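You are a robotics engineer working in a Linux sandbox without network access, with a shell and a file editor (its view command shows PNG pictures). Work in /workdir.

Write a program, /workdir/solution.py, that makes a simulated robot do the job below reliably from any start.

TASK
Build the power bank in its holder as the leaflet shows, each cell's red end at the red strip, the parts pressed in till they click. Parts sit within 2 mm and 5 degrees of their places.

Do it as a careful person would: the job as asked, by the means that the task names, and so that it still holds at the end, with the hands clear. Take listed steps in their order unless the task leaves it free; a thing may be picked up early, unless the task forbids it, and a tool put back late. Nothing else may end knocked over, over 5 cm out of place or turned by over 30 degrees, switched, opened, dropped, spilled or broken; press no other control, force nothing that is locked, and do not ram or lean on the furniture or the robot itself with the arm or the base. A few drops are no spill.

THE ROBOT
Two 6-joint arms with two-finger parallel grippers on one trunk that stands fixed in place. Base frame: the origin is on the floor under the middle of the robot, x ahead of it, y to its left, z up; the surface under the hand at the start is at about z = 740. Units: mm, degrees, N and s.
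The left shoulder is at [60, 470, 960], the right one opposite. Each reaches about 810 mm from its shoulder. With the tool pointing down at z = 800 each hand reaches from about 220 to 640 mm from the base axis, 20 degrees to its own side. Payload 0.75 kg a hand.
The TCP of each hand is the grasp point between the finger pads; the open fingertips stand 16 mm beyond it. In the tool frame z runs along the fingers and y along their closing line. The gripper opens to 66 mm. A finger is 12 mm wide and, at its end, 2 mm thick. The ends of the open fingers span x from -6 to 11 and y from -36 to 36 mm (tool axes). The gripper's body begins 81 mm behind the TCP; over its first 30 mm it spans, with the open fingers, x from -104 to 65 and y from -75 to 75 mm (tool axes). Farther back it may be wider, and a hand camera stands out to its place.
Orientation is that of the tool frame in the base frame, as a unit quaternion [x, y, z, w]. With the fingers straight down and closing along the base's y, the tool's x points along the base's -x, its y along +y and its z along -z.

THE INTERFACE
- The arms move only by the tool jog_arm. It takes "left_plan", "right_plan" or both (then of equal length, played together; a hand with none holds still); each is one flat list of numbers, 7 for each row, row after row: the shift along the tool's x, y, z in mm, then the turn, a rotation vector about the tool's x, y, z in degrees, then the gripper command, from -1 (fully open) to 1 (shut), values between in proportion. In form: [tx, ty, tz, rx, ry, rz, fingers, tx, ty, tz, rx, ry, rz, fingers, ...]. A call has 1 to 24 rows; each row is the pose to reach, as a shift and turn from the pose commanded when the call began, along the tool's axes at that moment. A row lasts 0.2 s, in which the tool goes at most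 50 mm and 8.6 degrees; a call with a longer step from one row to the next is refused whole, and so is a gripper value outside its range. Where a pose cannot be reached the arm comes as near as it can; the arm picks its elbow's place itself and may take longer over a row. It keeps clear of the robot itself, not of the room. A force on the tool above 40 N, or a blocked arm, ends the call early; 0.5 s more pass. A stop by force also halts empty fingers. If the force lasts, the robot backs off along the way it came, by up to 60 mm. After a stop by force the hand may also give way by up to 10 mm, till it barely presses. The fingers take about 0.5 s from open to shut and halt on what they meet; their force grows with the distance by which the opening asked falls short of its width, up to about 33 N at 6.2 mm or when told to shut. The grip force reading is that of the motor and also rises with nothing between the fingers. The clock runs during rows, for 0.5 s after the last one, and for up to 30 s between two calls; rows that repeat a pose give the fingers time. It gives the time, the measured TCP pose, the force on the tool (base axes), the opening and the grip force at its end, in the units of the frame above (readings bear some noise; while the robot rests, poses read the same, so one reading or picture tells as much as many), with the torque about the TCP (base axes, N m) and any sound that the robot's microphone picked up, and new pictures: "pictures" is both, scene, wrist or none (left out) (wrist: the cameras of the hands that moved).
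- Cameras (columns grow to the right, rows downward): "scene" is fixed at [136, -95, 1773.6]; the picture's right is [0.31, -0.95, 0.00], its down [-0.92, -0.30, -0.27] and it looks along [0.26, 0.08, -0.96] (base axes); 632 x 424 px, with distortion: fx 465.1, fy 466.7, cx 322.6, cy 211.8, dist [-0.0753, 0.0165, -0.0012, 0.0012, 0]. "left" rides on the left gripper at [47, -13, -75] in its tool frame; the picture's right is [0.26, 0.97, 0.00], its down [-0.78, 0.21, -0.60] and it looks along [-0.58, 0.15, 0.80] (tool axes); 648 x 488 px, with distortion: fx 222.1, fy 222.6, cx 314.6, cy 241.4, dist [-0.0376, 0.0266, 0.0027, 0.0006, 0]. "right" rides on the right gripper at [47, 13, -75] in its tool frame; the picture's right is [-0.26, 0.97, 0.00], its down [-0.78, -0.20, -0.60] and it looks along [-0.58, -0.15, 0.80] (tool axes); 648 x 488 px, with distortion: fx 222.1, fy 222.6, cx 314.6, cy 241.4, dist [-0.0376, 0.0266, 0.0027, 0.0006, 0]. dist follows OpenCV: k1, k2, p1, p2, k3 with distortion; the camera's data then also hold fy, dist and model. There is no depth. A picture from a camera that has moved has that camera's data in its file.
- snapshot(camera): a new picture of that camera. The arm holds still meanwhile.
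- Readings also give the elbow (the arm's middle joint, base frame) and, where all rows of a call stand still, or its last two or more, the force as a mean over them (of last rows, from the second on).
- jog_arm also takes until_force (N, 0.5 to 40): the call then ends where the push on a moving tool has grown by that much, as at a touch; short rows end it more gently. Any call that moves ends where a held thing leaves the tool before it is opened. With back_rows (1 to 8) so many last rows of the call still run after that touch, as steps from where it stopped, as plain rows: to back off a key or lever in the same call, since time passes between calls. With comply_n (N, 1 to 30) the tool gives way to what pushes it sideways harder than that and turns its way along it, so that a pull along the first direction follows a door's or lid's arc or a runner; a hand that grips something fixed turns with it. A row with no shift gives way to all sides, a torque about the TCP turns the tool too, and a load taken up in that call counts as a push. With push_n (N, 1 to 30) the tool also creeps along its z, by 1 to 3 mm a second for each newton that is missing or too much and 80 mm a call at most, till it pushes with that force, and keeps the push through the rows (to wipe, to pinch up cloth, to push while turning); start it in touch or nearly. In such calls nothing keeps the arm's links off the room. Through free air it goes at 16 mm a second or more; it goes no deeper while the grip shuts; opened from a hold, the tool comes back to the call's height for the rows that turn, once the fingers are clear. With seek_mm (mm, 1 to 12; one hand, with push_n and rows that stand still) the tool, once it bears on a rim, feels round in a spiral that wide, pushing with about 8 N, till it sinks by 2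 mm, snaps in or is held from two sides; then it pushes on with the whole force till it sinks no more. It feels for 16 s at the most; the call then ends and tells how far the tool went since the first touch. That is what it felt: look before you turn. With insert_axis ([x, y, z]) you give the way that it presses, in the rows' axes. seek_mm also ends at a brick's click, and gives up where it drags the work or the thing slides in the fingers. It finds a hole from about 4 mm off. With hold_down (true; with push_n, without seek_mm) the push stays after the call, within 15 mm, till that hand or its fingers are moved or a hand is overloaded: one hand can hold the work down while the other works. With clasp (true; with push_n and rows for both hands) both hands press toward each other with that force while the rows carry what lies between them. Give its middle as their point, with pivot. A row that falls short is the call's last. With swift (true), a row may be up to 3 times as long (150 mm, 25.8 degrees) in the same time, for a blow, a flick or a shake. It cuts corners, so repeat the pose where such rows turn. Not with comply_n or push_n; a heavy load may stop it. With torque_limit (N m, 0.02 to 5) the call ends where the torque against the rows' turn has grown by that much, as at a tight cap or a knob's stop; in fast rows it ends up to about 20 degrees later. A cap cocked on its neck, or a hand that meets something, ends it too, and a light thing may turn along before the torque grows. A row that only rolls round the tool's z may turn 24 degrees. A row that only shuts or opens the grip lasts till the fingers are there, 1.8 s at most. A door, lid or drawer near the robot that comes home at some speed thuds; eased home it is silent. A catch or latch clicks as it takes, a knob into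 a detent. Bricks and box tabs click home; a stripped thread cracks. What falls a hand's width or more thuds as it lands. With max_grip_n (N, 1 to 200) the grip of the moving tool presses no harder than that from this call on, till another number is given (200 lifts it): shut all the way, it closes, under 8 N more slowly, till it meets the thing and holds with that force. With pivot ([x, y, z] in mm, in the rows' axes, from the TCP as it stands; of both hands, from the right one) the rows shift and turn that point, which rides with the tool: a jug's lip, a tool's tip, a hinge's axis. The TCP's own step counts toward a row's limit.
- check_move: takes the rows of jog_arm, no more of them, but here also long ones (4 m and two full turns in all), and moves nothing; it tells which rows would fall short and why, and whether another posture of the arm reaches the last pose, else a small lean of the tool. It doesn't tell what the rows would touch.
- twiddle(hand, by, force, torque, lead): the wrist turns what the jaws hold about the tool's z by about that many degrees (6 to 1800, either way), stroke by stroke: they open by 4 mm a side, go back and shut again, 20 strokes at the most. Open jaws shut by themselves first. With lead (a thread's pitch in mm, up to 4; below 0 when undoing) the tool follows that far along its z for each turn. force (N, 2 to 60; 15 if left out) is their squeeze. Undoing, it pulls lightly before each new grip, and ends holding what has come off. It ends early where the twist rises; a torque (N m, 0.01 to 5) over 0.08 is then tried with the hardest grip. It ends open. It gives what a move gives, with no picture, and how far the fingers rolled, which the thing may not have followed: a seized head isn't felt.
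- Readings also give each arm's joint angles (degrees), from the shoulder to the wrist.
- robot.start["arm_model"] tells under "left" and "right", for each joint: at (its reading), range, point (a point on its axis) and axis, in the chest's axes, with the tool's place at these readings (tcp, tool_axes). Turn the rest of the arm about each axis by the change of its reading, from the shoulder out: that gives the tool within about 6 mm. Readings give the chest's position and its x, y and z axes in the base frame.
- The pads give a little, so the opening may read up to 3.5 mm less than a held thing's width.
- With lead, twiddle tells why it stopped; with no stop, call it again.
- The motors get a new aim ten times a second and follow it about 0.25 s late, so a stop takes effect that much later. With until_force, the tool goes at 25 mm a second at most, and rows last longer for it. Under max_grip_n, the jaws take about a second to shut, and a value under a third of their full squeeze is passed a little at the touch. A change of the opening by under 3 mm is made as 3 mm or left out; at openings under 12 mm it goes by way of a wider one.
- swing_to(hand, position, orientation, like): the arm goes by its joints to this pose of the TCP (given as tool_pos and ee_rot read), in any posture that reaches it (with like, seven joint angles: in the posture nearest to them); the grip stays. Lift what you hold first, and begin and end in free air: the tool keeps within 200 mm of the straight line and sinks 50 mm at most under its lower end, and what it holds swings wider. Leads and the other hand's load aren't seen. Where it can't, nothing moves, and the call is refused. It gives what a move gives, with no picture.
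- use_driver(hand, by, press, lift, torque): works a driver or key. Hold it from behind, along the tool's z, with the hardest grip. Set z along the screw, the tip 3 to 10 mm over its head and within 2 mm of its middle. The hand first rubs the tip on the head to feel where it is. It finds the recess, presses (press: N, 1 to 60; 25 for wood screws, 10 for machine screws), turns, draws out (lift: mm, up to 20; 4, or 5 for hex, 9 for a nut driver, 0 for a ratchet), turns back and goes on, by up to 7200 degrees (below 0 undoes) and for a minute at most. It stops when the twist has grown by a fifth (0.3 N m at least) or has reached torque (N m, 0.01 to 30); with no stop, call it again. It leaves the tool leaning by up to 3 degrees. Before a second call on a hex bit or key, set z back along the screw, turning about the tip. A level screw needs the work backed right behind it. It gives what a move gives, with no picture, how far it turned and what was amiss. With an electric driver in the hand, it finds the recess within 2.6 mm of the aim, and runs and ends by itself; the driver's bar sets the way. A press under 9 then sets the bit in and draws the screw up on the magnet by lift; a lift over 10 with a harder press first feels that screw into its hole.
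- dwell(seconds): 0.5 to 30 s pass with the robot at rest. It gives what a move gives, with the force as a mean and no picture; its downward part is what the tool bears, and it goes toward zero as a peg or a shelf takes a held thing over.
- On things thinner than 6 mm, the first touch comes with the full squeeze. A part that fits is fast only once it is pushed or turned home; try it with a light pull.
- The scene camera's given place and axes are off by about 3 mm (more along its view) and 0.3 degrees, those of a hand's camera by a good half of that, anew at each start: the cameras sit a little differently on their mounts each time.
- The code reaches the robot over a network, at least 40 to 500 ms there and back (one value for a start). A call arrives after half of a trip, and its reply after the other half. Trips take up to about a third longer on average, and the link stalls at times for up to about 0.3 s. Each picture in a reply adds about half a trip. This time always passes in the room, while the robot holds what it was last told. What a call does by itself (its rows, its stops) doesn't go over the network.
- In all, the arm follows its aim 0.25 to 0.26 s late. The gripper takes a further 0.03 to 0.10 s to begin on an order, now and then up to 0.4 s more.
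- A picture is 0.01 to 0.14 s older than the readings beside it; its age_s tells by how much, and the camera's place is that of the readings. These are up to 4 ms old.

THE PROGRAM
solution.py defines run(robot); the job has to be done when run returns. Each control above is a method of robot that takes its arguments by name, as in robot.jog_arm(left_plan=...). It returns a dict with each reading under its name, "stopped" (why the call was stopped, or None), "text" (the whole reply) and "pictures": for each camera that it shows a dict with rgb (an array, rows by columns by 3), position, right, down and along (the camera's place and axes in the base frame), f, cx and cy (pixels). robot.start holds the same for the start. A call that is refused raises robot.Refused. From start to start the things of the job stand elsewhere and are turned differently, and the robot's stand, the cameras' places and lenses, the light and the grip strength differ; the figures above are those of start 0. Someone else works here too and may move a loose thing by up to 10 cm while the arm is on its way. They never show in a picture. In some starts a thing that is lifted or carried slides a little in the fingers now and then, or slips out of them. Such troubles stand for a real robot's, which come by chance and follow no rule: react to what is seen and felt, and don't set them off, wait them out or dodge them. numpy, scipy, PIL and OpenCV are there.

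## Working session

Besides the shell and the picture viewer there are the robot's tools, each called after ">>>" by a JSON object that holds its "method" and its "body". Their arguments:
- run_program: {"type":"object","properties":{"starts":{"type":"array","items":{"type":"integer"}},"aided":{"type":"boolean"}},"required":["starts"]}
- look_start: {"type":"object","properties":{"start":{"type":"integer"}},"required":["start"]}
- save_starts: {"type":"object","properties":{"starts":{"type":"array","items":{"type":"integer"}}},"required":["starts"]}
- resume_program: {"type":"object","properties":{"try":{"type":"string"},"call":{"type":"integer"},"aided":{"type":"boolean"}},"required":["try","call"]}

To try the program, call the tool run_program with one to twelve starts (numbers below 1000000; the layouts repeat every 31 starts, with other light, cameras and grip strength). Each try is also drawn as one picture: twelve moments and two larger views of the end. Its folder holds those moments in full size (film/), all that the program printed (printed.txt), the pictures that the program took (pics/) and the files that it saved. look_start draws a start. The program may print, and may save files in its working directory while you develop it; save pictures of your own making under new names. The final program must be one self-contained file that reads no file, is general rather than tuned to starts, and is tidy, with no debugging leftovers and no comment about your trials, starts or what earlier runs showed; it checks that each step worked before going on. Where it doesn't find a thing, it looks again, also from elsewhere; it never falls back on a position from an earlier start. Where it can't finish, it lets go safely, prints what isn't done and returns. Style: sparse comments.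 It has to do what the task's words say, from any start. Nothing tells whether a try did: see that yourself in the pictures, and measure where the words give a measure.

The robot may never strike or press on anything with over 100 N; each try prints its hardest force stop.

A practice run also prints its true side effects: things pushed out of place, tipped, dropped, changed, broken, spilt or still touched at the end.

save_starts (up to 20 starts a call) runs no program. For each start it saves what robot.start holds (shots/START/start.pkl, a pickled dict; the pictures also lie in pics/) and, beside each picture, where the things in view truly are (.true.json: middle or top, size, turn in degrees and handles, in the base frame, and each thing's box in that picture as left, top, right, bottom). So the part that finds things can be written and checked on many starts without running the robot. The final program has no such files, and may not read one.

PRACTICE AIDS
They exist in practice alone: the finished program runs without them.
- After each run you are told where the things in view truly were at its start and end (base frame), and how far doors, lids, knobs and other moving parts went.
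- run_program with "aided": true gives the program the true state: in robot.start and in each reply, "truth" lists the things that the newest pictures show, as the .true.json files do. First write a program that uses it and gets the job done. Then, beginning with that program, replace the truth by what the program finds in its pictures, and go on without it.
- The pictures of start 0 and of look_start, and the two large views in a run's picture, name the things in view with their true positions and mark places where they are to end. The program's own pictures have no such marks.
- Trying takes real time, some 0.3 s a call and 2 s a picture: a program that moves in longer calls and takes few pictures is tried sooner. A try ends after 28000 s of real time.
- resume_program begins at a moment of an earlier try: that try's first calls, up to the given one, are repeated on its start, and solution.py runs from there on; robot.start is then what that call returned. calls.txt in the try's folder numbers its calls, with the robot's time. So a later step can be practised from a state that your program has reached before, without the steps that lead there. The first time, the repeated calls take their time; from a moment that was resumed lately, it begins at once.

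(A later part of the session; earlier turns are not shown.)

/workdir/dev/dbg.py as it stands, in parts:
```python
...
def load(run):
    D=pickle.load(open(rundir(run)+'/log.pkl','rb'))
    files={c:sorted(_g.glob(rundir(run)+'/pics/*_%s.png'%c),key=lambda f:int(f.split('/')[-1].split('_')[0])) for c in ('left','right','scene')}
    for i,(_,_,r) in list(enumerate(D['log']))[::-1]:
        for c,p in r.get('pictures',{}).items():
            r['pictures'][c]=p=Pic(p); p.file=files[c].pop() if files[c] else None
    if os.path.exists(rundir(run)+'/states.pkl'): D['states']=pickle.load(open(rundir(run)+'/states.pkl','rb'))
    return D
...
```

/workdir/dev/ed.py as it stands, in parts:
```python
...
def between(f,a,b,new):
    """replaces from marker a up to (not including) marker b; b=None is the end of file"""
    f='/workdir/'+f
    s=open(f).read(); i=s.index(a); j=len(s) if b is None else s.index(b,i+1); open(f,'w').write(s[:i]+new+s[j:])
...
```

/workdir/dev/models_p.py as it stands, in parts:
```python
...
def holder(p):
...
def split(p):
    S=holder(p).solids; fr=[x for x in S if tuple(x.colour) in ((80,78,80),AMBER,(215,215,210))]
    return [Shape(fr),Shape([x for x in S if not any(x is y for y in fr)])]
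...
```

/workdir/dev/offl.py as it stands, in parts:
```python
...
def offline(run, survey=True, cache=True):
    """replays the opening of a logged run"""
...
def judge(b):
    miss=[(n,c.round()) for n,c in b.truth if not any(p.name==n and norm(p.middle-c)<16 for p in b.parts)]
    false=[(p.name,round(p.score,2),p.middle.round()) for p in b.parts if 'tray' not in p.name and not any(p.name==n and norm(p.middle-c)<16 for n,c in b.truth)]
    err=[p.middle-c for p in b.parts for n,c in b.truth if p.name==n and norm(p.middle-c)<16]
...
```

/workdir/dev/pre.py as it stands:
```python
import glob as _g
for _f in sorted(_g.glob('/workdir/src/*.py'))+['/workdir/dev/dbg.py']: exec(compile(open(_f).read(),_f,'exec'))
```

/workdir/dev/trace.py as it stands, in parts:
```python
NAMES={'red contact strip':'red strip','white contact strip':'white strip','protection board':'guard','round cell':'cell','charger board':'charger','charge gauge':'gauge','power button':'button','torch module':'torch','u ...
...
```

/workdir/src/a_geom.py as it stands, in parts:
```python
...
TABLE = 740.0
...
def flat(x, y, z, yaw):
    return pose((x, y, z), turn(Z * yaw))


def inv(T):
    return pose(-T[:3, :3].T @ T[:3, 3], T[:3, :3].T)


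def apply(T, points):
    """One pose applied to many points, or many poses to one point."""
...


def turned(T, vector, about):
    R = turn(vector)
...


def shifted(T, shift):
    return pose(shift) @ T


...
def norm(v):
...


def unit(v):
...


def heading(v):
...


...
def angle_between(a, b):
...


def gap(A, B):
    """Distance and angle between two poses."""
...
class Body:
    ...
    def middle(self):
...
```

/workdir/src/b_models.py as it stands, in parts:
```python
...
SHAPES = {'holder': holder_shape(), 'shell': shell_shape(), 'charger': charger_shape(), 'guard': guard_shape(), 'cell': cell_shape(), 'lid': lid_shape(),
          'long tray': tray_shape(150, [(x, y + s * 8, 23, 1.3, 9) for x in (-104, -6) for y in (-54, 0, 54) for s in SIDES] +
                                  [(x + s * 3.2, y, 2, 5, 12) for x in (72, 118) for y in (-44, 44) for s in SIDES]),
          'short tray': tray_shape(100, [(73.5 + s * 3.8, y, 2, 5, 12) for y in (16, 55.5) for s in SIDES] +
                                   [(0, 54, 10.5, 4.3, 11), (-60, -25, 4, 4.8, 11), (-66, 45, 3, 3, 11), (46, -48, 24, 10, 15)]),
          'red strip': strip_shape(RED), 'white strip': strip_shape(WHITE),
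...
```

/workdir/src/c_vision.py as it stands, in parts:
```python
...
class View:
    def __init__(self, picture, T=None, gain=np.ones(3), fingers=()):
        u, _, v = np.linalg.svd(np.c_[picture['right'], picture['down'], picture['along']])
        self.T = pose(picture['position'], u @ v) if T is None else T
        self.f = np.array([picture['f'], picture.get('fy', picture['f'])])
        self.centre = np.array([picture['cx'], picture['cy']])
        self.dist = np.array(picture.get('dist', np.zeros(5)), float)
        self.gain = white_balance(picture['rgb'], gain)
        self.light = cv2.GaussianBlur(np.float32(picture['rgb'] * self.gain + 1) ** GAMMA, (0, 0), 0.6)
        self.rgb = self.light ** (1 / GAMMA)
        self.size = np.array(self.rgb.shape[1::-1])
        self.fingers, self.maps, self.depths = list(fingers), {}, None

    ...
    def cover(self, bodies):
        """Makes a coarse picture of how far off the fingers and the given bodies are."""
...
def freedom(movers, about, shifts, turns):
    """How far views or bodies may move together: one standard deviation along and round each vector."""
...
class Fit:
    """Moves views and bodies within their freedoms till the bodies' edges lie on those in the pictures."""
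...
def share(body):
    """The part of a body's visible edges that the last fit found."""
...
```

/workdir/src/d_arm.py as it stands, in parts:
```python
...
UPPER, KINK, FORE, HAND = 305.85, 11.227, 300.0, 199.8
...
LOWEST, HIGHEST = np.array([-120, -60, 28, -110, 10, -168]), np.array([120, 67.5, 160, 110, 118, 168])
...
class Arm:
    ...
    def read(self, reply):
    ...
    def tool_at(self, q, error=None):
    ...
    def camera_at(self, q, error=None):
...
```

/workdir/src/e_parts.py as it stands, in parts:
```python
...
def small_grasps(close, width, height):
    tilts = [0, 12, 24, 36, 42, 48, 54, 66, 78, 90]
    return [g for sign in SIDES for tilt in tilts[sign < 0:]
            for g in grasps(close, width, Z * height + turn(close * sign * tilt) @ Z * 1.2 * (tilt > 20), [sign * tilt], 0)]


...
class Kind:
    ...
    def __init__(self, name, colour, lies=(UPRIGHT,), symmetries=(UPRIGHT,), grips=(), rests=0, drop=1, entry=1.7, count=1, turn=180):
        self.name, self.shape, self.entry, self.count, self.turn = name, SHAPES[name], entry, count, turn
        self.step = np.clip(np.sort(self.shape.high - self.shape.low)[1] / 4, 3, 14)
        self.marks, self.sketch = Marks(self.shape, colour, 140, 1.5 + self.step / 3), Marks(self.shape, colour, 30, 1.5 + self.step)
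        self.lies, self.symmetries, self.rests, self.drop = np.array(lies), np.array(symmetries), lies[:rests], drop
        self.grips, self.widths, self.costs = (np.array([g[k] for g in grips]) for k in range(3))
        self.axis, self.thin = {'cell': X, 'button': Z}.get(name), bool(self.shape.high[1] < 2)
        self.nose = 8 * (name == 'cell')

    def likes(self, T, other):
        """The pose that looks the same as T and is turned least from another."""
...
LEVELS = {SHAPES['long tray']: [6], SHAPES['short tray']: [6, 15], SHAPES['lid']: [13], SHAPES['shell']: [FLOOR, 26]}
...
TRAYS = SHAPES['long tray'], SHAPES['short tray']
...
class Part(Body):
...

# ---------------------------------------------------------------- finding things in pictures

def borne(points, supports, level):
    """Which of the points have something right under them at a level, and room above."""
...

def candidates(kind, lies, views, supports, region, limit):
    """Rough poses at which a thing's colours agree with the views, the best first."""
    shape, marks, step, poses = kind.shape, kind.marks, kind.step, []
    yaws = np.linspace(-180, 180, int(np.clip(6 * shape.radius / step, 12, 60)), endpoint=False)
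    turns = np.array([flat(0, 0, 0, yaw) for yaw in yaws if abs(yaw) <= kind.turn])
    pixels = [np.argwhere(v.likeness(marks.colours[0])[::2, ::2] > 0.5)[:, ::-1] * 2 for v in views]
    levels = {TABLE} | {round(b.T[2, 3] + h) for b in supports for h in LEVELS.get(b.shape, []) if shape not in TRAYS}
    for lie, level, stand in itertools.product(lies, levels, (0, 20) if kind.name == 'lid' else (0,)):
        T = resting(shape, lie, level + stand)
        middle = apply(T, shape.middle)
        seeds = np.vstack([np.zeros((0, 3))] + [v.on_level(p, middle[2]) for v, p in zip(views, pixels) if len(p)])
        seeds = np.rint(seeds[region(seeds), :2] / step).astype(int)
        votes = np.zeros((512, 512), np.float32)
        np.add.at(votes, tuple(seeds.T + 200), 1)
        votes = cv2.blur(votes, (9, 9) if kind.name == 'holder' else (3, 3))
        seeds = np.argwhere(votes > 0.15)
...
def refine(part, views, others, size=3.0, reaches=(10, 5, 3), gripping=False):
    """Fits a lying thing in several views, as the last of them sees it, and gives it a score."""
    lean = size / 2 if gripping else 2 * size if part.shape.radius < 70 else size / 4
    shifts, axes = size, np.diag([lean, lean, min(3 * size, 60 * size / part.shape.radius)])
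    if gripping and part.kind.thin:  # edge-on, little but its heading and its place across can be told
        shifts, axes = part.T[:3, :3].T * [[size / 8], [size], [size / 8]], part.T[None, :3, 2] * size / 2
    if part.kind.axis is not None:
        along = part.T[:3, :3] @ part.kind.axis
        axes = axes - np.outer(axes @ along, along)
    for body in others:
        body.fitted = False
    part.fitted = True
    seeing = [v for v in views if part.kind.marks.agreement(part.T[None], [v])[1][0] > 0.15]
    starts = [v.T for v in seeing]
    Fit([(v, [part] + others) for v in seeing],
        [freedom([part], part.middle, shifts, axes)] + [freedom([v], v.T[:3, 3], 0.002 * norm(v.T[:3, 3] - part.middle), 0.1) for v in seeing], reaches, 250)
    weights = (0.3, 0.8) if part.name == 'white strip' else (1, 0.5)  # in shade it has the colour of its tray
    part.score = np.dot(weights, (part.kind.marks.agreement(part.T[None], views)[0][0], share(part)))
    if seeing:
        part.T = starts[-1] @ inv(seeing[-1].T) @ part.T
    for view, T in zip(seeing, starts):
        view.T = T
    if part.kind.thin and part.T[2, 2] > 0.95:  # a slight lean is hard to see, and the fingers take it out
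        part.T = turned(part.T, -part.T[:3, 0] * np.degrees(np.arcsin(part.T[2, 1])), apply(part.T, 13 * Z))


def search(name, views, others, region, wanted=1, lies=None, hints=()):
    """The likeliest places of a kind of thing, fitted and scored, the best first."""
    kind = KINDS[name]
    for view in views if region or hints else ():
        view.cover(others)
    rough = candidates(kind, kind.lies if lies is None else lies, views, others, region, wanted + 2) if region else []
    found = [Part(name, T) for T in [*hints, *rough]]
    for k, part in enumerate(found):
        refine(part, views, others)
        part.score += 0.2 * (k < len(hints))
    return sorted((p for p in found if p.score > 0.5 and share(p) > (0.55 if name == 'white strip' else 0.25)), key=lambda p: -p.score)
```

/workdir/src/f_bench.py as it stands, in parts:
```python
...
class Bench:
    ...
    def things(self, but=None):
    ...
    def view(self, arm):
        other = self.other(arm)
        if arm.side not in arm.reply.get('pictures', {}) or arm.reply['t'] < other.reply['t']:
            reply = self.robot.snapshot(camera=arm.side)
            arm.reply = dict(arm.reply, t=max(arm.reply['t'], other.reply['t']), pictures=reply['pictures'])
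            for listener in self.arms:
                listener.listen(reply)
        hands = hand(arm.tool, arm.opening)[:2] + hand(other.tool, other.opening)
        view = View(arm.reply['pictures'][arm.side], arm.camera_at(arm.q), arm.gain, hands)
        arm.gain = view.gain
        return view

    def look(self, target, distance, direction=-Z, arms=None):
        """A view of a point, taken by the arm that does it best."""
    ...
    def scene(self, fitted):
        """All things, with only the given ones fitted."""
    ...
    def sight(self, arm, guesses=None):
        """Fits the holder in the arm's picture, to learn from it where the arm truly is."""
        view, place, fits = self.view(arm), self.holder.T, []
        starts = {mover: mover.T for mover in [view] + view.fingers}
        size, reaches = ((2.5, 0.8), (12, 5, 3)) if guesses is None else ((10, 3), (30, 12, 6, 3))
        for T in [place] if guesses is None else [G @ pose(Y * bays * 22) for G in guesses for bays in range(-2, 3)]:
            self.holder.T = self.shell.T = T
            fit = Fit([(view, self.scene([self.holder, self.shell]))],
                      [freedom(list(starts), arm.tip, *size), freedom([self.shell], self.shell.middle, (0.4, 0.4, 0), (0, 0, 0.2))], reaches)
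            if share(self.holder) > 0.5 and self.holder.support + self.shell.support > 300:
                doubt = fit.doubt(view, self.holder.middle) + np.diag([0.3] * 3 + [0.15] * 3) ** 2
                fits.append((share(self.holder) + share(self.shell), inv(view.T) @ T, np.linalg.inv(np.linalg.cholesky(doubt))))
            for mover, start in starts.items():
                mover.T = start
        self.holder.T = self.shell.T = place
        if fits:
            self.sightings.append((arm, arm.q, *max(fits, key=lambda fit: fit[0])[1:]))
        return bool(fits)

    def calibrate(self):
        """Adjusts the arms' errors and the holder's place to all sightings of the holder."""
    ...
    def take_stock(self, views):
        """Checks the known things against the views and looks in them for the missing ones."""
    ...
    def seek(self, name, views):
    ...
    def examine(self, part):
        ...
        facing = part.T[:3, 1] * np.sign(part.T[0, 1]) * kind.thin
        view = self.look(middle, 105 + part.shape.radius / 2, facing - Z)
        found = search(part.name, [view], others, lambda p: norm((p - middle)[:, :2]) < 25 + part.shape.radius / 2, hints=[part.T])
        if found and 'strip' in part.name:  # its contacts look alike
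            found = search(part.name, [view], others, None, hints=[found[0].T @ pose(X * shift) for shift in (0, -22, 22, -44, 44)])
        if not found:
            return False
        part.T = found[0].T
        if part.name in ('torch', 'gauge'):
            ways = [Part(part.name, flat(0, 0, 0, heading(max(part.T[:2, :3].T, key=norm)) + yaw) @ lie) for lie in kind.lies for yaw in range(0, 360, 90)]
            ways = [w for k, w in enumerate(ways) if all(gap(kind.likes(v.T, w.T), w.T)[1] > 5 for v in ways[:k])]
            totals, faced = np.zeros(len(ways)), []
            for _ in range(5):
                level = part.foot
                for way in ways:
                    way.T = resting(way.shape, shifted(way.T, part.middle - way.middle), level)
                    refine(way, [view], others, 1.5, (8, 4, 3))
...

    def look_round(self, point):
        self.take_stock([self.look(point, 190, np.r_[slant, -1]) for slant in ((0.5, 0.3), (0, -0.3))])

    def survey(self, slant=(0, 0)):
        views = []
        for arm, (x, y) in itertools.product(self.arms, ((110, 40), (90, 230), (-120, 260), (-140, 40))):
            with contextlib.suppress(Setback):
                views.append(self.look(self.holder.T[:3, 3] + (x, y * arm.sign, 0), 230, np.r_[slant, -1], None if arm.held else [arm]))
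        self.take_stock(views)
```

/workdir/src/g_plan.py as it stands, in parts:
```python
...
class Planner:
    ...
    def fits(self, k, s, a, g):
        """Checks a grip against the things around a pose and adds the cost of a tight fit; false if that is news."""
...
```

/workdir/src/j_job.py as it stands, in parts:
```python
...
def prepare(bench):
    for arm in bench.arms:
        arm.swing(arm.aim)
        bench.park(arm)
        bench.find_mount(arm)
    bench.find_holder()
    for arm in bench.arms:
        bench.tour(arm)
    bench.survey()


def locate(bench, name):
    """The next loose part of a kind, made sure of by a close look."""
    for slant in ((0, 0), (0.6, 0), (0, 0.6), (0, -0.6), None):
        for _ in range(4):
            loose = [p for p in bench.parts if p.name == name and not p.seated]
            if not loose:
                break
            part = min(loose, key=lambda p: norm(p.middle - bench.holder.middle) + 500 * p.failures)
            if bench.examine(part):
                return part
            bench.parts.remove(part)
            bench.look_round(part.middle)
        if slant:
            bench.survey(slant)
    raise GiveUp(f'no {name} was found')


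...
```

```bash
cd /workdir && ./e <<'EOF'
# --- body clearance
sub(F,"""    cost = (np.maximum(58 - q[..., 2], 0) / 12) ** 2 + (np.maximum(42 - q[..., 2], 0) / 3) ** 2 + (np.maximum(28 - q[..., 4], 0) / 8) ** 2 + \\
        (np.maximum(q[..., 1] - 62, 0) / 4) ** 2 + (np.maximum(np.abs(q[..., 5]) - 158, 0) / 8) ** 2 + (q[..., 3] / 70) ** 2
    return np.where(((q > LOWEST) & (q < HIGHEST)).all(-1), cost, np.inf)
""","""    waist, shoulder, elbow, forearm, wrist, roll = np.moveaxis(q, -1, 0)
    reach = UPPER * np.sin(np.radians(shoulder + KINK)) + FORE * np.sin(np.radians(shoulder + elbow))
    from_trunk = np.hypot(60 + reach * np.cos(np.radians(waist)), 470 - reach * np.abs(np.sin(np.radians(waist))))
    excesses = (58 - elbow) / 12, (42 - elbow) / 3, (28 - wrist) / 8, (shoulder - 62) / 4, (abs(roll) - 158) / 8, abs(forearm) / 70, (240 - from_trunk) / 12
    return np.where(((q > LOWEST) & (q < HIGHEST)).all(-1) & (from_trunk > 200), (np.maximum(excesses, 0) ** 2).sum(0), np.inf)
""")
# --- more grips
sub(E,"    tilts = [0, 12, 24, 36, 42, 48, 54, 66, 78, 90]","    tilts = [0, 12, 24, 36, 42, 48, 54, 66, 78, 90, 102, 114, 126, 138, 156, 180]")
# --- level parts
sub(E,"""# ---------------------------------------------------------------- finding things in pictures
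""","""def levelled(part):
    \"\"\"The pose of a small part set square on the face that it nearly lies on.\"\"\"
    axis = max(part.T[:3, :3].T if part.kind.axis is None else [part.T[:3, :3] @ part.kind.axis], key=lambda v: abs(v[2]))
    square = Z * np.sign(axis[2]) if abs(axis[2]) > 0.55 else axis * (1, 1, 0)
    return turned(part.T, unit(np.cross(axis, square)) * angle_between(axis, square), part.middle)


# ---------------------------------------------------------------- finding things in pictures
""")
sub(E,"        self.nose = 8 * (name == 'cell')","        self.nose, self.small = 8 * (name == 'cell'), bool(self.shape.radius < 20)")
sub(E,"""    shifts, axes = size, np.diag""","""    if part.kind.small:  # its lean cannot be told well enough from pictures
        part.T, lean = levelled(part), 0
    shifts, axes = size, np.diag""")
sub(E,"""        axes = axes - np.outer(axes @ along, along)
""","""        axes = (axes - np.outer(axes @ along, along)).round(6)
""")
sub(E,"""p.score > 0.5 and share""","""p.score > 0.5 + 0.2 * kind.small and share""")
between(F,"        if part.name in ('torch', 'gauge'):","    def look_round(","""        if kind.small:
            level = min((z for z in levels_of(others) if borne(part.middle[None, :2], others, z)[0]), key=lambda z: abs(z - part.foot), default=part.foot)
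            part.T = lowered(part, view, level)
            if part.name != 'button':
                self.find_top(part, view, level)
        return True

    def find_top(self, part, view, level):
        \"\"\"Tells by looks from several sides which way round a block lies.\"\"\"
        kind, others, yaw = part.kind, self.things(part), heading(max(part.T[:2, :3].T, key=norm))
        ways = [Part(part.name, flat(0, 0, 0, yaw + quarter) @ lie) for lie in kind.lies for quarter in range(0, 360, 90)]
        ways = [w for k, w in enumerate(ways) if all(gap(kind.likes(v.T, w.T), w.T)[1] > 5 for v in ways[:k])]
        totals, faced = np.zeros(len(ways)), []
        while True:
            for way in ways:
                way.T = shifted(way.T, part.middle - way.middle)
                way.T = lowered(way, view, level)
                refine(way, [view], others, 1.5, (8, 4, 3))
            totals += [way.score - 0.1 * (way.T[2, 2] < -0.5) for way in ways]
            order = np.argsort(-totals)
            part.T = ways[order[0]].T
            if len(faced) > 3 or faced and totals[order[0]] - totals[order[1]] > 0.25:
                return
            sides = [ways[k].T[:3, 2] * (1, 1, 0) for k in order] + [X, Y, -X, -Y]
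            faced.append(next(unit(s) for s in sides if norm(s) > 0.5 and all(unit(s) @ f < 0.7 for f in faced)))
            view = self.look(part.middle, 105, -faced[-1] - Z)
            view.cover(others)
            refine(part, [view], others, 3, (16, 6, 3))

""")
sub(E,"""def candidates(""","""def levels_of(supports):
    return {TABLE} | {round(b.T[2, 3] + h) for b in supports for h in LEVELS.get(b.shape, [])}


def lowered(part, view, level):
    \"\"\"The part's pose moved along the line of sight till it stands on a level.\"\"\"
    ray = part.middle - view.T[:3, 3]
    return shifted(part.T, ray / ray[2] * (level - part.foot))


def candidates(""")
sub(E,"""    levels = {TABLE} | {round(b.T[2, 3] + h) for b in supports for h in LEVELS.get(b.shape, []) if shape not in TRAYS}
""","""    levels = levels_of([] if shape in TRAYS else supports)
""")
# --- survey teaches the arms
sub(F,"""        arm.gain = view.gain
""","""        arm.gain, view.arm, view.q = view.gain, arm, arm.q
""")
sub(F,"""                doubt = fit.doubt(view, self.holder.middle) + np.diag([0.3] * 3 + [0.15] * 3) ** 2
                fits.append((share(self.holder) + share(self.shell), inv(view.T) @ T, np.linalg.inv(np.linalg.cholesky(doubt))))
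""","""                fits.append((share(self.holder) + share(self.shell), self.sighting(fit, view)))
""")
sub(F,"""            self.sightings.append((arm, arm.q, *max(fits, key=lambda fit: fit[0])[1:]))
        return bool(fits)
""","""            self.sightings.append(max(fits, key=lambda fit: fit[0])[1])
        return bool(fits)

    def sighting(self, fit, view):
        doubt = fit.doubt(view, self.holder.middle) + np.diag([0.3] * 3 + [0.15] * 3) ** 2
        return view.arm, view.q, inv(view.T) @ self.holder.T, np.linalg.inv(np.linalg.cholesky(doubt))

    def sight_afar(self, views):
        \"\"\"Carries the calibration farther out by way of the trays and the lid.\"\"\"
        for name in ('long tray', 'short tray', 'lid'):
            self.seek(name, views)
        for part in self.parts:
            part.T = flat(*part.T[:2, 3], TABLE if part.shape in TRAYS else part.T[2, 3], heading(part.T[:3, 0]))
        bodies = self.scene(self.things())
        freedoms = [freedom([view] + view.fingers, view.T[:3, 3], 4, 1) for view in views]
        for view, free in zip(views, freedoms):
            Fit([(view, bodies)], [free], (14, 6))
        freedoms += [freedom([p], p.middle, (5, 5, 3 * (p.shape not in TRAYS)), (0, 0, 2)) for p in self.parts]
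        fit, before = Fit([(view, bodies) for view in views], freedoms, (7, 5, 3), 400), self.holder.T
        self.sightings += [self.sighting(fit, view) for view in views]
        self.calibrate()
        for mover in self.parts + views + [finger for view in views for finger in view.fingers]:
            mover.T = self.holder.T @ inv(before) @ mover.T
""")
sub(F,"""None if arm.held else [arm]))
        self.take_stock(views)
""","""None if arm.held else [arm]))
        return views
""")
sub(J,"""    bench.survey()
""","""    views = bench.survey()
    bench.sight_afar(views)
    bench.take_stock(views)
""")
sub(J,"            bench.survey(slant)","            bench.take_stock(bench.survey(slant))")
sub(C,"        self.fingers, self.maps, self.depths = list(fingers), {}, None","        self.fingers, self.maps = list(fingers), {}\n        self.depths = self.arm = self.q = None")
EOF
cat > /tmp/s5.py <<'EOF'
import sys
exec(open('/workdir/dev/offl.py').read().split("if __name__")[0])
def held_errors(b,D):
    out=[]
    for c,st in D['states'].items():
        r=D['log'][c][2]
        if not r.get('pictures'): continue
        for A,a in zip(b.arms,st['arms']):
            if a['held'] is None or A.side not in r['pictures'] or D['states'].get(c+1) is None: continue
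            a2=D['states'][c+1]['arms'][A.side=='right']; name=st['parts'][a['held']][0]
            t=[x for x in r['truth'] if NAMES.get(x['name'])==name]
            if not t or r[A.side+'_opening']<1: continue
            p=apply(A.tool_at(a['q'])@a2['hold'],SHAPES[name].middle); e=p-t[0]['centre']-(b.holder.T[:3,3]-H)*(1,1,0)
            if norm(e)<12 and (not out or norm(p-out[-1][0])>60): out.append((p,e))
    return out
for run in sys.argv[1:]:
    b=offline(run); D=load(run); s=int(run.split('start')[1]); H=b.holder.T[:3,3]-b.off
    e0=held_errors(b,D); Ts=[v.T for v in b.views]
    b.sight_afar(b.views); e1=held_errors(b,D)
    print(run,'moved',[round(norm(v.arm.camera_at(v.q)[:3,3]-v.T[:3,3]),1) for v in b.views])
    for (p,a),(_,c) in list(zip(e0,e1))[:7]: print('  ',p.round(),a.round(1),c.round(1))
    b.take_stock(b.views); print(*judge(b))
EOF
export OMP_NUM_THREADS=1; python /tmp/s5.py 052_start0 052_start1 052_start3 > /tmp/o1.txt 2>&1 & python /tmp/s5.py 052_start5 052_start6 052_start8 > /tmp/o2.txt 2>&1; wait; cat /tmp/o1.txt /tmp/o2.txt | sed 's/np.float64//g'
```

```text
Traceback (most recent call last):
  File "/tmp/s5.py", line 18, in <module>
    e0=held_errors(b,D); Ts=[v.T for v in b.views]
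  File "/tmp/s5.py", line 12, in held_errors
    if not t or r[A.side+'_opening']<1: continue
                ~^^^^^^^^^^^^^^^^^^^
KeyError: 'right_opening'
Traceback (most recent call last):
  File "/tmp/s5.py", line 18, in <module>
    e0=held_errors(b,D); Ts=[v.T for v in b.views]
  File "/tmp/s5.py", line 12, in held_errors
    if not t or r[A.side+'_opening']<1: continue
                ~^^^^^^^^^^^^^^^^^^^
KeyError: 'right_opening'
```

```bash
cd /workdir && wc -l src/* && cat src/a_geom.py src/b_models.py
```

```text
   183 src/a_geom.py
    98 src/b_models.py
   319 src/c_vision.py
   214 src/d_arm.py
   209 src/e_parts.py
   325 src/f_bench.py
   141 src/g_plan.py
   324 src/h_hands.py
   144 src/i_lid.py
   112 src/j_job.py
  2069 total
"""Builds the power bank in its holder with two soft arms, guided by the hand cameras."""
import contextlib
import functools
import itertools

import cv2
import numpy as np
from scipy.spatial import ConvexHull
from scipy.spatial.transform import Rotation

TABLE = 740.0
X, Y, Z = np.eye(3)


# ---------------------------------------------------------------- poses

def turn(vector):
    """Rotation matrix of a rotation vector in degrees."""
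    return cv2.Rodrigues(np.radians(np.asarray(vector, float)))[0]


def turn_of(matrix):
    return Rotation.from_matrix(matrix[..., :3, :3]).as_rotvec(degrees=True)


def pose(position=(0, 0, 0), rotation=np.eye(3)):
    T = np.eye(4)
    T[:3, :3], T[:3, 3] = rotation, position
    return T


def flat(x, y, z, yaw):
    return pose((x, y, z), turn(Z * yaw))


def inv(T):
    return pose(-T[:3, :3].T @ T[:3, 3], T[:3, :3].T)


def apply(T, points):
    """One pose applied to many points, or many poses to one point."""
    return np.asarray(points, float) @ np.swapaxes(T[..., :3, :3], -1, -2) + T[..., :3, 3]


def turned(T, vector, about):
    R = turn(vector)
    return pose(about - R @ about, R) @ T


def shifted(T, shift):
    return pose(shift) @ T


def screw(twist):
    """Rigid motion of a twist (shift at the origin, turn in radians)."""
    v, w = twist[:3], twist[3:]
    a = np.linalg.norm(w) + 1e-9
    wv = np.cross(w, v)
    shift = v + wv * 2 * (np.sin(a / 2) / a) ** 2 + np.cross(w, wv) * ((a - np.sin(a)) / a ** 3 if a > 1e-3 else 1 / 6)
    return pose(shift, cv2.Rodrigues(w)[0])


def norm(v):
    return np.linalg.norm(v, axis=-1)


def unit(v):
    return v / (norm(v)[..., None] + 1e-12)


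def heading(v):
    return np.degrees(np.arctan2(v[1], v[0]))


def wrap(angle):
    return (angle + 180) % 360 - 180


def angle_between(a, b):
    return np.degrees(np.arccos(np.clip(unit(a) @ unit(b), -1, 1)))


def gap(A, B):
    """Distance and angle between two poses."""
    return norm(A[:3, 3] - B[:3, 3]), norm(turn_of(inv(A) @ B))


def blend(A, B, u):
    return pose(A[:3, 3] + u * (B[:3, 3] - A[:3, 3]), A[:3, :3] @ turn(u * turn_of(inv(A) @ B)))


# ---------------------------------------------------------------- shapes

class Solid:
    """A convex piece of a thing. Quiet pieces hide what is behind them but give no edges."""

    def __init__(self, points, colour, quiet=False):
        self.points, self.colour, self.quiet = np.asarray(points, float), colour, quiet
        self.hull = hull = ConvexHull(self.points)
        same = np.abs(hull.equations[:, None] - hull.equations).max(2) < 1e-5
        first, face = np.unique(same.argmax(1), return_inverse=True)
        self.normals, self.offsets = hull.equations[first, :3], hull.equations[first, 3]
        self.edges = [(*np.delete(hull.simplices[i], k), face[i], face[j])
                      for i, row in enumerate(hull.neighbors) for k, j in enumerate(row) if i < j and face[i] != face[j]]


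def prism(outline, z0, z1, colour, frame=np.eye(4), quiet=False):
    return Solid(apply(frame, [(x, y, z) for z in (z0, z1) for x, y in outline]), colour, quiet)


def box(x0, x1, y0, y1, z0, z1, colour, quiet=False):
    return prism([(x0, y0), (x1, y0), (x1, y1), (x0, y1)], z0, z1, colour, quiet=quiet)


def circle(x, y, radius, n=20):
    a = np.arange(n) * 2 * np.pi / n
    return np.c_[x + radius * np.cos(a), y + radius * np.sin(a)]


def rounded(half_x, half_y, radius):
    a = np.radians((np.arange(4)[:, None] * 90 + np.linspace(0, 90, 5)).ravel())
    sx, sy = np.repeat([1, -1, -1, 1], 5), np.repeat([1, 1, -1, -1], 5)
    return np.c_[sx * (half_x - radius) + radius * np.cos(a), sy * (half_y - radius) + radius * np.sin(a)]


def rim(x, y, half_x, half_y, wall, z0, z1, colour):
    """Four walls round an opening."""
    a, b = half_x + wall, half_y + wall
    return [box(x + s * half_x, x + s * a, y - b, y + b, z0, z1, colour) for s in (-1, 1)] + \
           [box(x - half_x, x + half_x, y + s * half_y, y + s * b, z0, z1, colour) for s in (-1, 1)]


class Shape:
    def __init__(self, solids, grain=5):
        self.solids = solids
        self.planes = np.vstack([np.c_[s.normals, s.offsets] for s in solids])
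        self.first_plane = np.cumsum([0] + [len(s.offsets) for s in solids])[:-1]
        self.skin = np.unique(np.vstack([np.linspace(s.points[a], s.points[b], int(norm(s.points[a] - s.points[b]) / grain) + 2)
                                         for s in solids for a, b, _, _ in s.edges]).round(1), axis=0)
        self.points = np.vstack([s.points for s in solids])
        self.first = np.cumsum([0] + [len(s.points) for s in solids])[:-1]
        self.low, self.high = self.points.min(0), self.points.max(0)
        self.middle, self.radius = (self.low + self.high) / 2, norm(self.high - self.low) / 2
        rows = []
        for k, s in enumerate(solids):
            for a, b, f, g in [] if s.quiet else s.edges:
                n = int(norm(s.points[a] - s.points[b]) / 8) + 1
                rows += [(k, self.first[k] + a, self.first[k] + b, i / n, (i + 1) / n, *s.normals[f], *s.normals[g])
                         for i in range(n)]
        rows = np.array(rows).reshape(-1, 11)
        self.owner, self.ends = rows[:, 0].astype(int), rows[:, 1:3].astype(int)
        self.span, self.n1, self.n2 = rows[:, 3:5], rows[:, 5:8], rows[:, 8:]
        a, b = self.points[self.ends[:, 0]], self.points[self.ends[:, 1]]
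        self.a, self.b = a + (b - a) * self.span[:, :1], a + (b - a) * self.span[:, 1:]
        self.sharp = (self.n1 * self.n2).sum(1) < 0.85

    def distances(self, points):
        """How far each point is from the shape, below zero inside."""
        return np.maximum.reduceat(points @ self.planes[:, :3].T + self.planes[:, 3], self.first_plane, axis=1).min(1)


class Body:
    """A shape at a pose. Only fitted bodies give edges to a fit."""

    def __init__(self, shape, T, fitted=True):
        self.shape, self.T, self.fitted = shape, T, fitted
        self.support = self.seen = 0

    @property
    def middle(self):
        return apply(self.T, self.shape.middle)

    def distance(self, points, far):
        s, p = self.shape, apply(inv(self.T), points)
        return s.distances(p[((p > s.low - far) & (p < s.high + far)).all(1)]).min(initial=far)


def clearance(these, those, far=6.0):
    least = far
    for a, b in itertools.product(these, those):
        if norm(a.middle - b.middle) < a.shape.radius + b.shape.radius + far:
            least = min(least, a.distance(apply(b.T, b.shape.skin), far), b.distance(apply(a.T, a.shape.skin), far))
    return least


# ---------------------------------------------------------------- the things of the job

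MAT, PALE, BLACK, AMBER, INK = (78, 130, 133), (180, 179, 172), (66, 65, 65), (165, 120, 60), (35, 36, 36)
GREEN, CREAM, STEEL, BLUE, RED = (70, 115, 78), (215, 208, 185), (178, 178, 179), (60, 78, 145), (210, 82, 72)
MINT, YELLOW, ORANGE, WHITE = (82, 172, 120), (215, 200, 70), (215, 130, 65), (230, 229, 222)
MIRROR, CHIP, GOLD = (110, 140, 140), (80, 78, 80), (190, 160, 100)
SIDEWAYS = pose(rotation=turn(Y * 90))
SIDES = (-1, 1)
FLOOR = 18.0
BAYS = 75.7 - 22 * np.arange(6)
SLOT, POCKET = -49.05, -70.6
SOCKETS = {'torch': (26.0, -3.83, 5.3, 6.3), 'gauge': (0.0, 7.6, 13.3, 5.75), 'button': (-24.85, 7.09, 4.8, 4.8)}


def holder_shape():
    """The origin is on the table, and the charger's pocket lies toward -y."""
    s = [prism(rounded(49.5, 109.4, 5.6), 0, 4.9, BLACK), box(-43.5, 43.5, -96.1, 96.1, 4.9, 15.5, AMBER)]
    for a in SIDES:
        s.append(box(-40, 40, a * 92.8, a * 96.1, 15.5, 20.8, AMBER))
        for b in SIDES:
            s += [prism(circle(a * 42.8, b * 103.35, 3.2, 12), 4.9, 5, WHITE), box(a * 40, a * 43.5, b * 46, b * 96.1, 15.5, 20.8, AMBER)]
    return Shape(s)


def shell_shape():
    outline = rounded(38.8, 91.7, 4.5)
    s = [prism(outline, 15.5, FLOOR, BLACK), box(-30.3, 30.3, SLOT - 1.8, SLOT + 1.8, FLOOR, FLOOR + 0.1, INK)]
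    for a in SIDES:
        s += [prism([p for p in outline if a * p[0] > 35.6] + [(a * 35.56, b * 91.3) for b in SIDES], FLOOR, 25.2, BLACK),
              prism([(b * x, a * y) for b in SIDES for x, y in ((35.56, 88.5), (35.56, 91.3), (34.3, 91.7))], FLOOR, 25.2, BLACK),
              box(a * 35.56, a * 36.5, -86.4, 86.4, 25.2, 27.6, BLACK), box(-33.7, 33.7, a * 88.5, a * 89.2, 25.2, 27.6, BLACK),
              box(-35.56, 35.56, SLOT + a * 1.8, SLOT + a * 4.4, FLOOR, 26.2, BLACK),
              box(a * 30.3, a * 35.56, SLOT - 1.8, SLOT + 1.8, FLOOR, 26.2, BLACK),
              box(a * 33.2, a * 34.7, POCKET - 16.8, POCKET + 16.4, FLOOR, 19.9, BLACK)]
        s += [box(a * 15, a * 33.2, POCKET - 0.2 + b * 15.15, POCKET - 0.2 + b * 16.6, FLOOR, 19.9, BLACK) for b in SIDES]
    for y in BAYS:
        s += [box(20.35, 27.35, y - 1, y + 1, FLOOR, FLOOR + 0.05, RED), box(22.85, 24.85, y - 3.5, y + 3.5, FLOOR, FLOOR + 0.06, RED),
              box(-24.75, -23, y - 3.55, y + 3.55, FLOOR, FLOOR + 0.05, PALE), box(-32.6, 32.6, y + 9.5, y + 12.5, FLOOR, 26.2, BLACK)]
    return Shape(s)


def charger_shape():
    s = [box(-32.85, 32.85, -14.8, 14.8, 0, 2.5, GREEN), box(-28.65, -21.25, -11.55, -4.15, 2.5, 5.5, CHIP)]
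    s += [box(a * 4.72, a * 17.07, -14.2, -0.68, 2.5, 7.7, STEEL) for a in SIDES]
    return Shape(s + [wall for socket in SOCKETS.values() for wall in rim(*socket, 1.22, 2.5, 4.2, CREAM)])


def guard_shape():
    return Shape([box(-30, 30, -1.4, 1.4, 0, 17, BLUE)] +
                 [box(x - 2.55, x + 2.55, -1.5, 1.5, 10.6, 15.5, CHIP) for x in (-18, -9, 9, 18)] +
                 [box(x - 1.1, x + 1.1, -1.5, 1.5, 1.6, 5.6, GOLD) for x in range(-12, 13, 6)])


def strip_shape(colour):
    return Shape([box(-65, 65, -1, 1, 0, 17, colour)] +
                 [prism(circle(x, 9, 4.5, 12), -1.2, 1.2, STEEL, pose(rotation=turn(X * 90))) for x in range(-55, 56, 22)])


def cell_shape():
    return Shape([prism(circle(0, 0, radius, n), a, b, colour, SIDEWAYS) for radius, n, a, b, colour in (
        (9, 24, -32.4, 24.6, MINT), (9, 24, 24.6, 32, RED), (7.4, 16, -32.5, -32.4, MIRROR), (7, 16, 32, 32.1, PALE))])


def lid_shape():
    return Shape([prism(rounded(39, 92, 5.3), 0, 13, STEEL), prism(circle(-25.1, -63.9, 5, 16), 13, 13.1, ORANGE),
                  prism(circle(26.3, -75, 4.1, 16), 13, 13.1, WHITE), box(-13, 13, -69.3, -57.5, 13, 13.1, INK)])


def tray_shape(half_x, blocks):
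    """A tray with its rails and stands, each given by its middle, half size and top."""
    return Shape([prism(rounded(half_x - 0.3, 84.7, 7), 0, 6, PALE)] +
                 [box(x - a, x + a, y - b, y + b, 6, top, PALE, True) for x, y, a, b, top in blocks])


def finger_shape(side):
    """One finger in the tool's frame when the gripper is shut."""
    def section(z, x0, x1, y0, y1):
        return [(x, side * y, z) for x in (x0, x1) for y in (y0, y1)]
    middle, knee = section(-38, -21.75, 18.5, 5.45, 25.55), section(-58, -27, 27, 7.6, 37.6)
    return Shape([Solid(section(16, -2.2, 7.7, 0, 1.9) + middle, INK),
                  Solid(middle + section(-49, -27, 27, 6.8, 36.8) + knee, INK, True),
                  Solid(section(-58, -19, 19, 7.6, 40) + section(-85, -19, 19, 9, 40), INK, True)], 2.5)


SHAPES = {'holder': holder_shape(), 'shell': shell_shape(), 'charger': charger_shape(), 'guard': guard_shape(), 'cell': cell_shape(), 'lid': lid_shape(),
          'long tray': tray_shape(150, [(x, y + s * 8, 23, 1.3, 9) for x in (-104, -6) for y in (-54, 0, 54) for s in SIDES] +
                                  [(x + s * 3.2, y, 2, 5, 12) for x in (72, 118) for y in (-44, 44) for s in SIDES]),
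          'short tray': tray_shape(100, [(73.5 + s * 3.8, y, 2, 5, 12) for y in (16, 55.5) for s in SIDES] +
                                   [(0, 54, 10.5, 4.3, 11), (-60, -25, 4, 4.8, 11), (-66, 45, 3, 3, 11), (46, -48, 24, 10, 15)]),
          'red strip': strip_shape(RED), 'white strip': strip_shape(WHITE),
          'gauge': Shape([box(-13, 13, -5.4, 5.4, 0, 16, WHITE), box(-12.2, 12.2, -4.9, 4.9, 16, 16.1, INK)]),
          'torch': Shape([box(-5, 5, -5.95, 5.95, 0, 13.75, YELLOW), prism(circle(0, 0, 4, 16), 13.75, 14, MIRROR)]),
          'button': Shape([Solid([(*c, z) for r, z in ((4, 0), (4.5, 0.5), (4.5, 16.5), (4, 17)) for c in circle(0, 0, r)], ORANGE)])}
FINGERS = [finger_shape(side) for side in SIDES]
PALM = Shape([box(-40, 40, -75, 75, -150, -81, INK, True), box(-104, 0, -28, 28, -140, -81, INK, True),
              box(30, 65, -32, 32, -110, -68, INK, True), box(-40, 40, -45, 45, -235, -150, INK, True)], 12)
```

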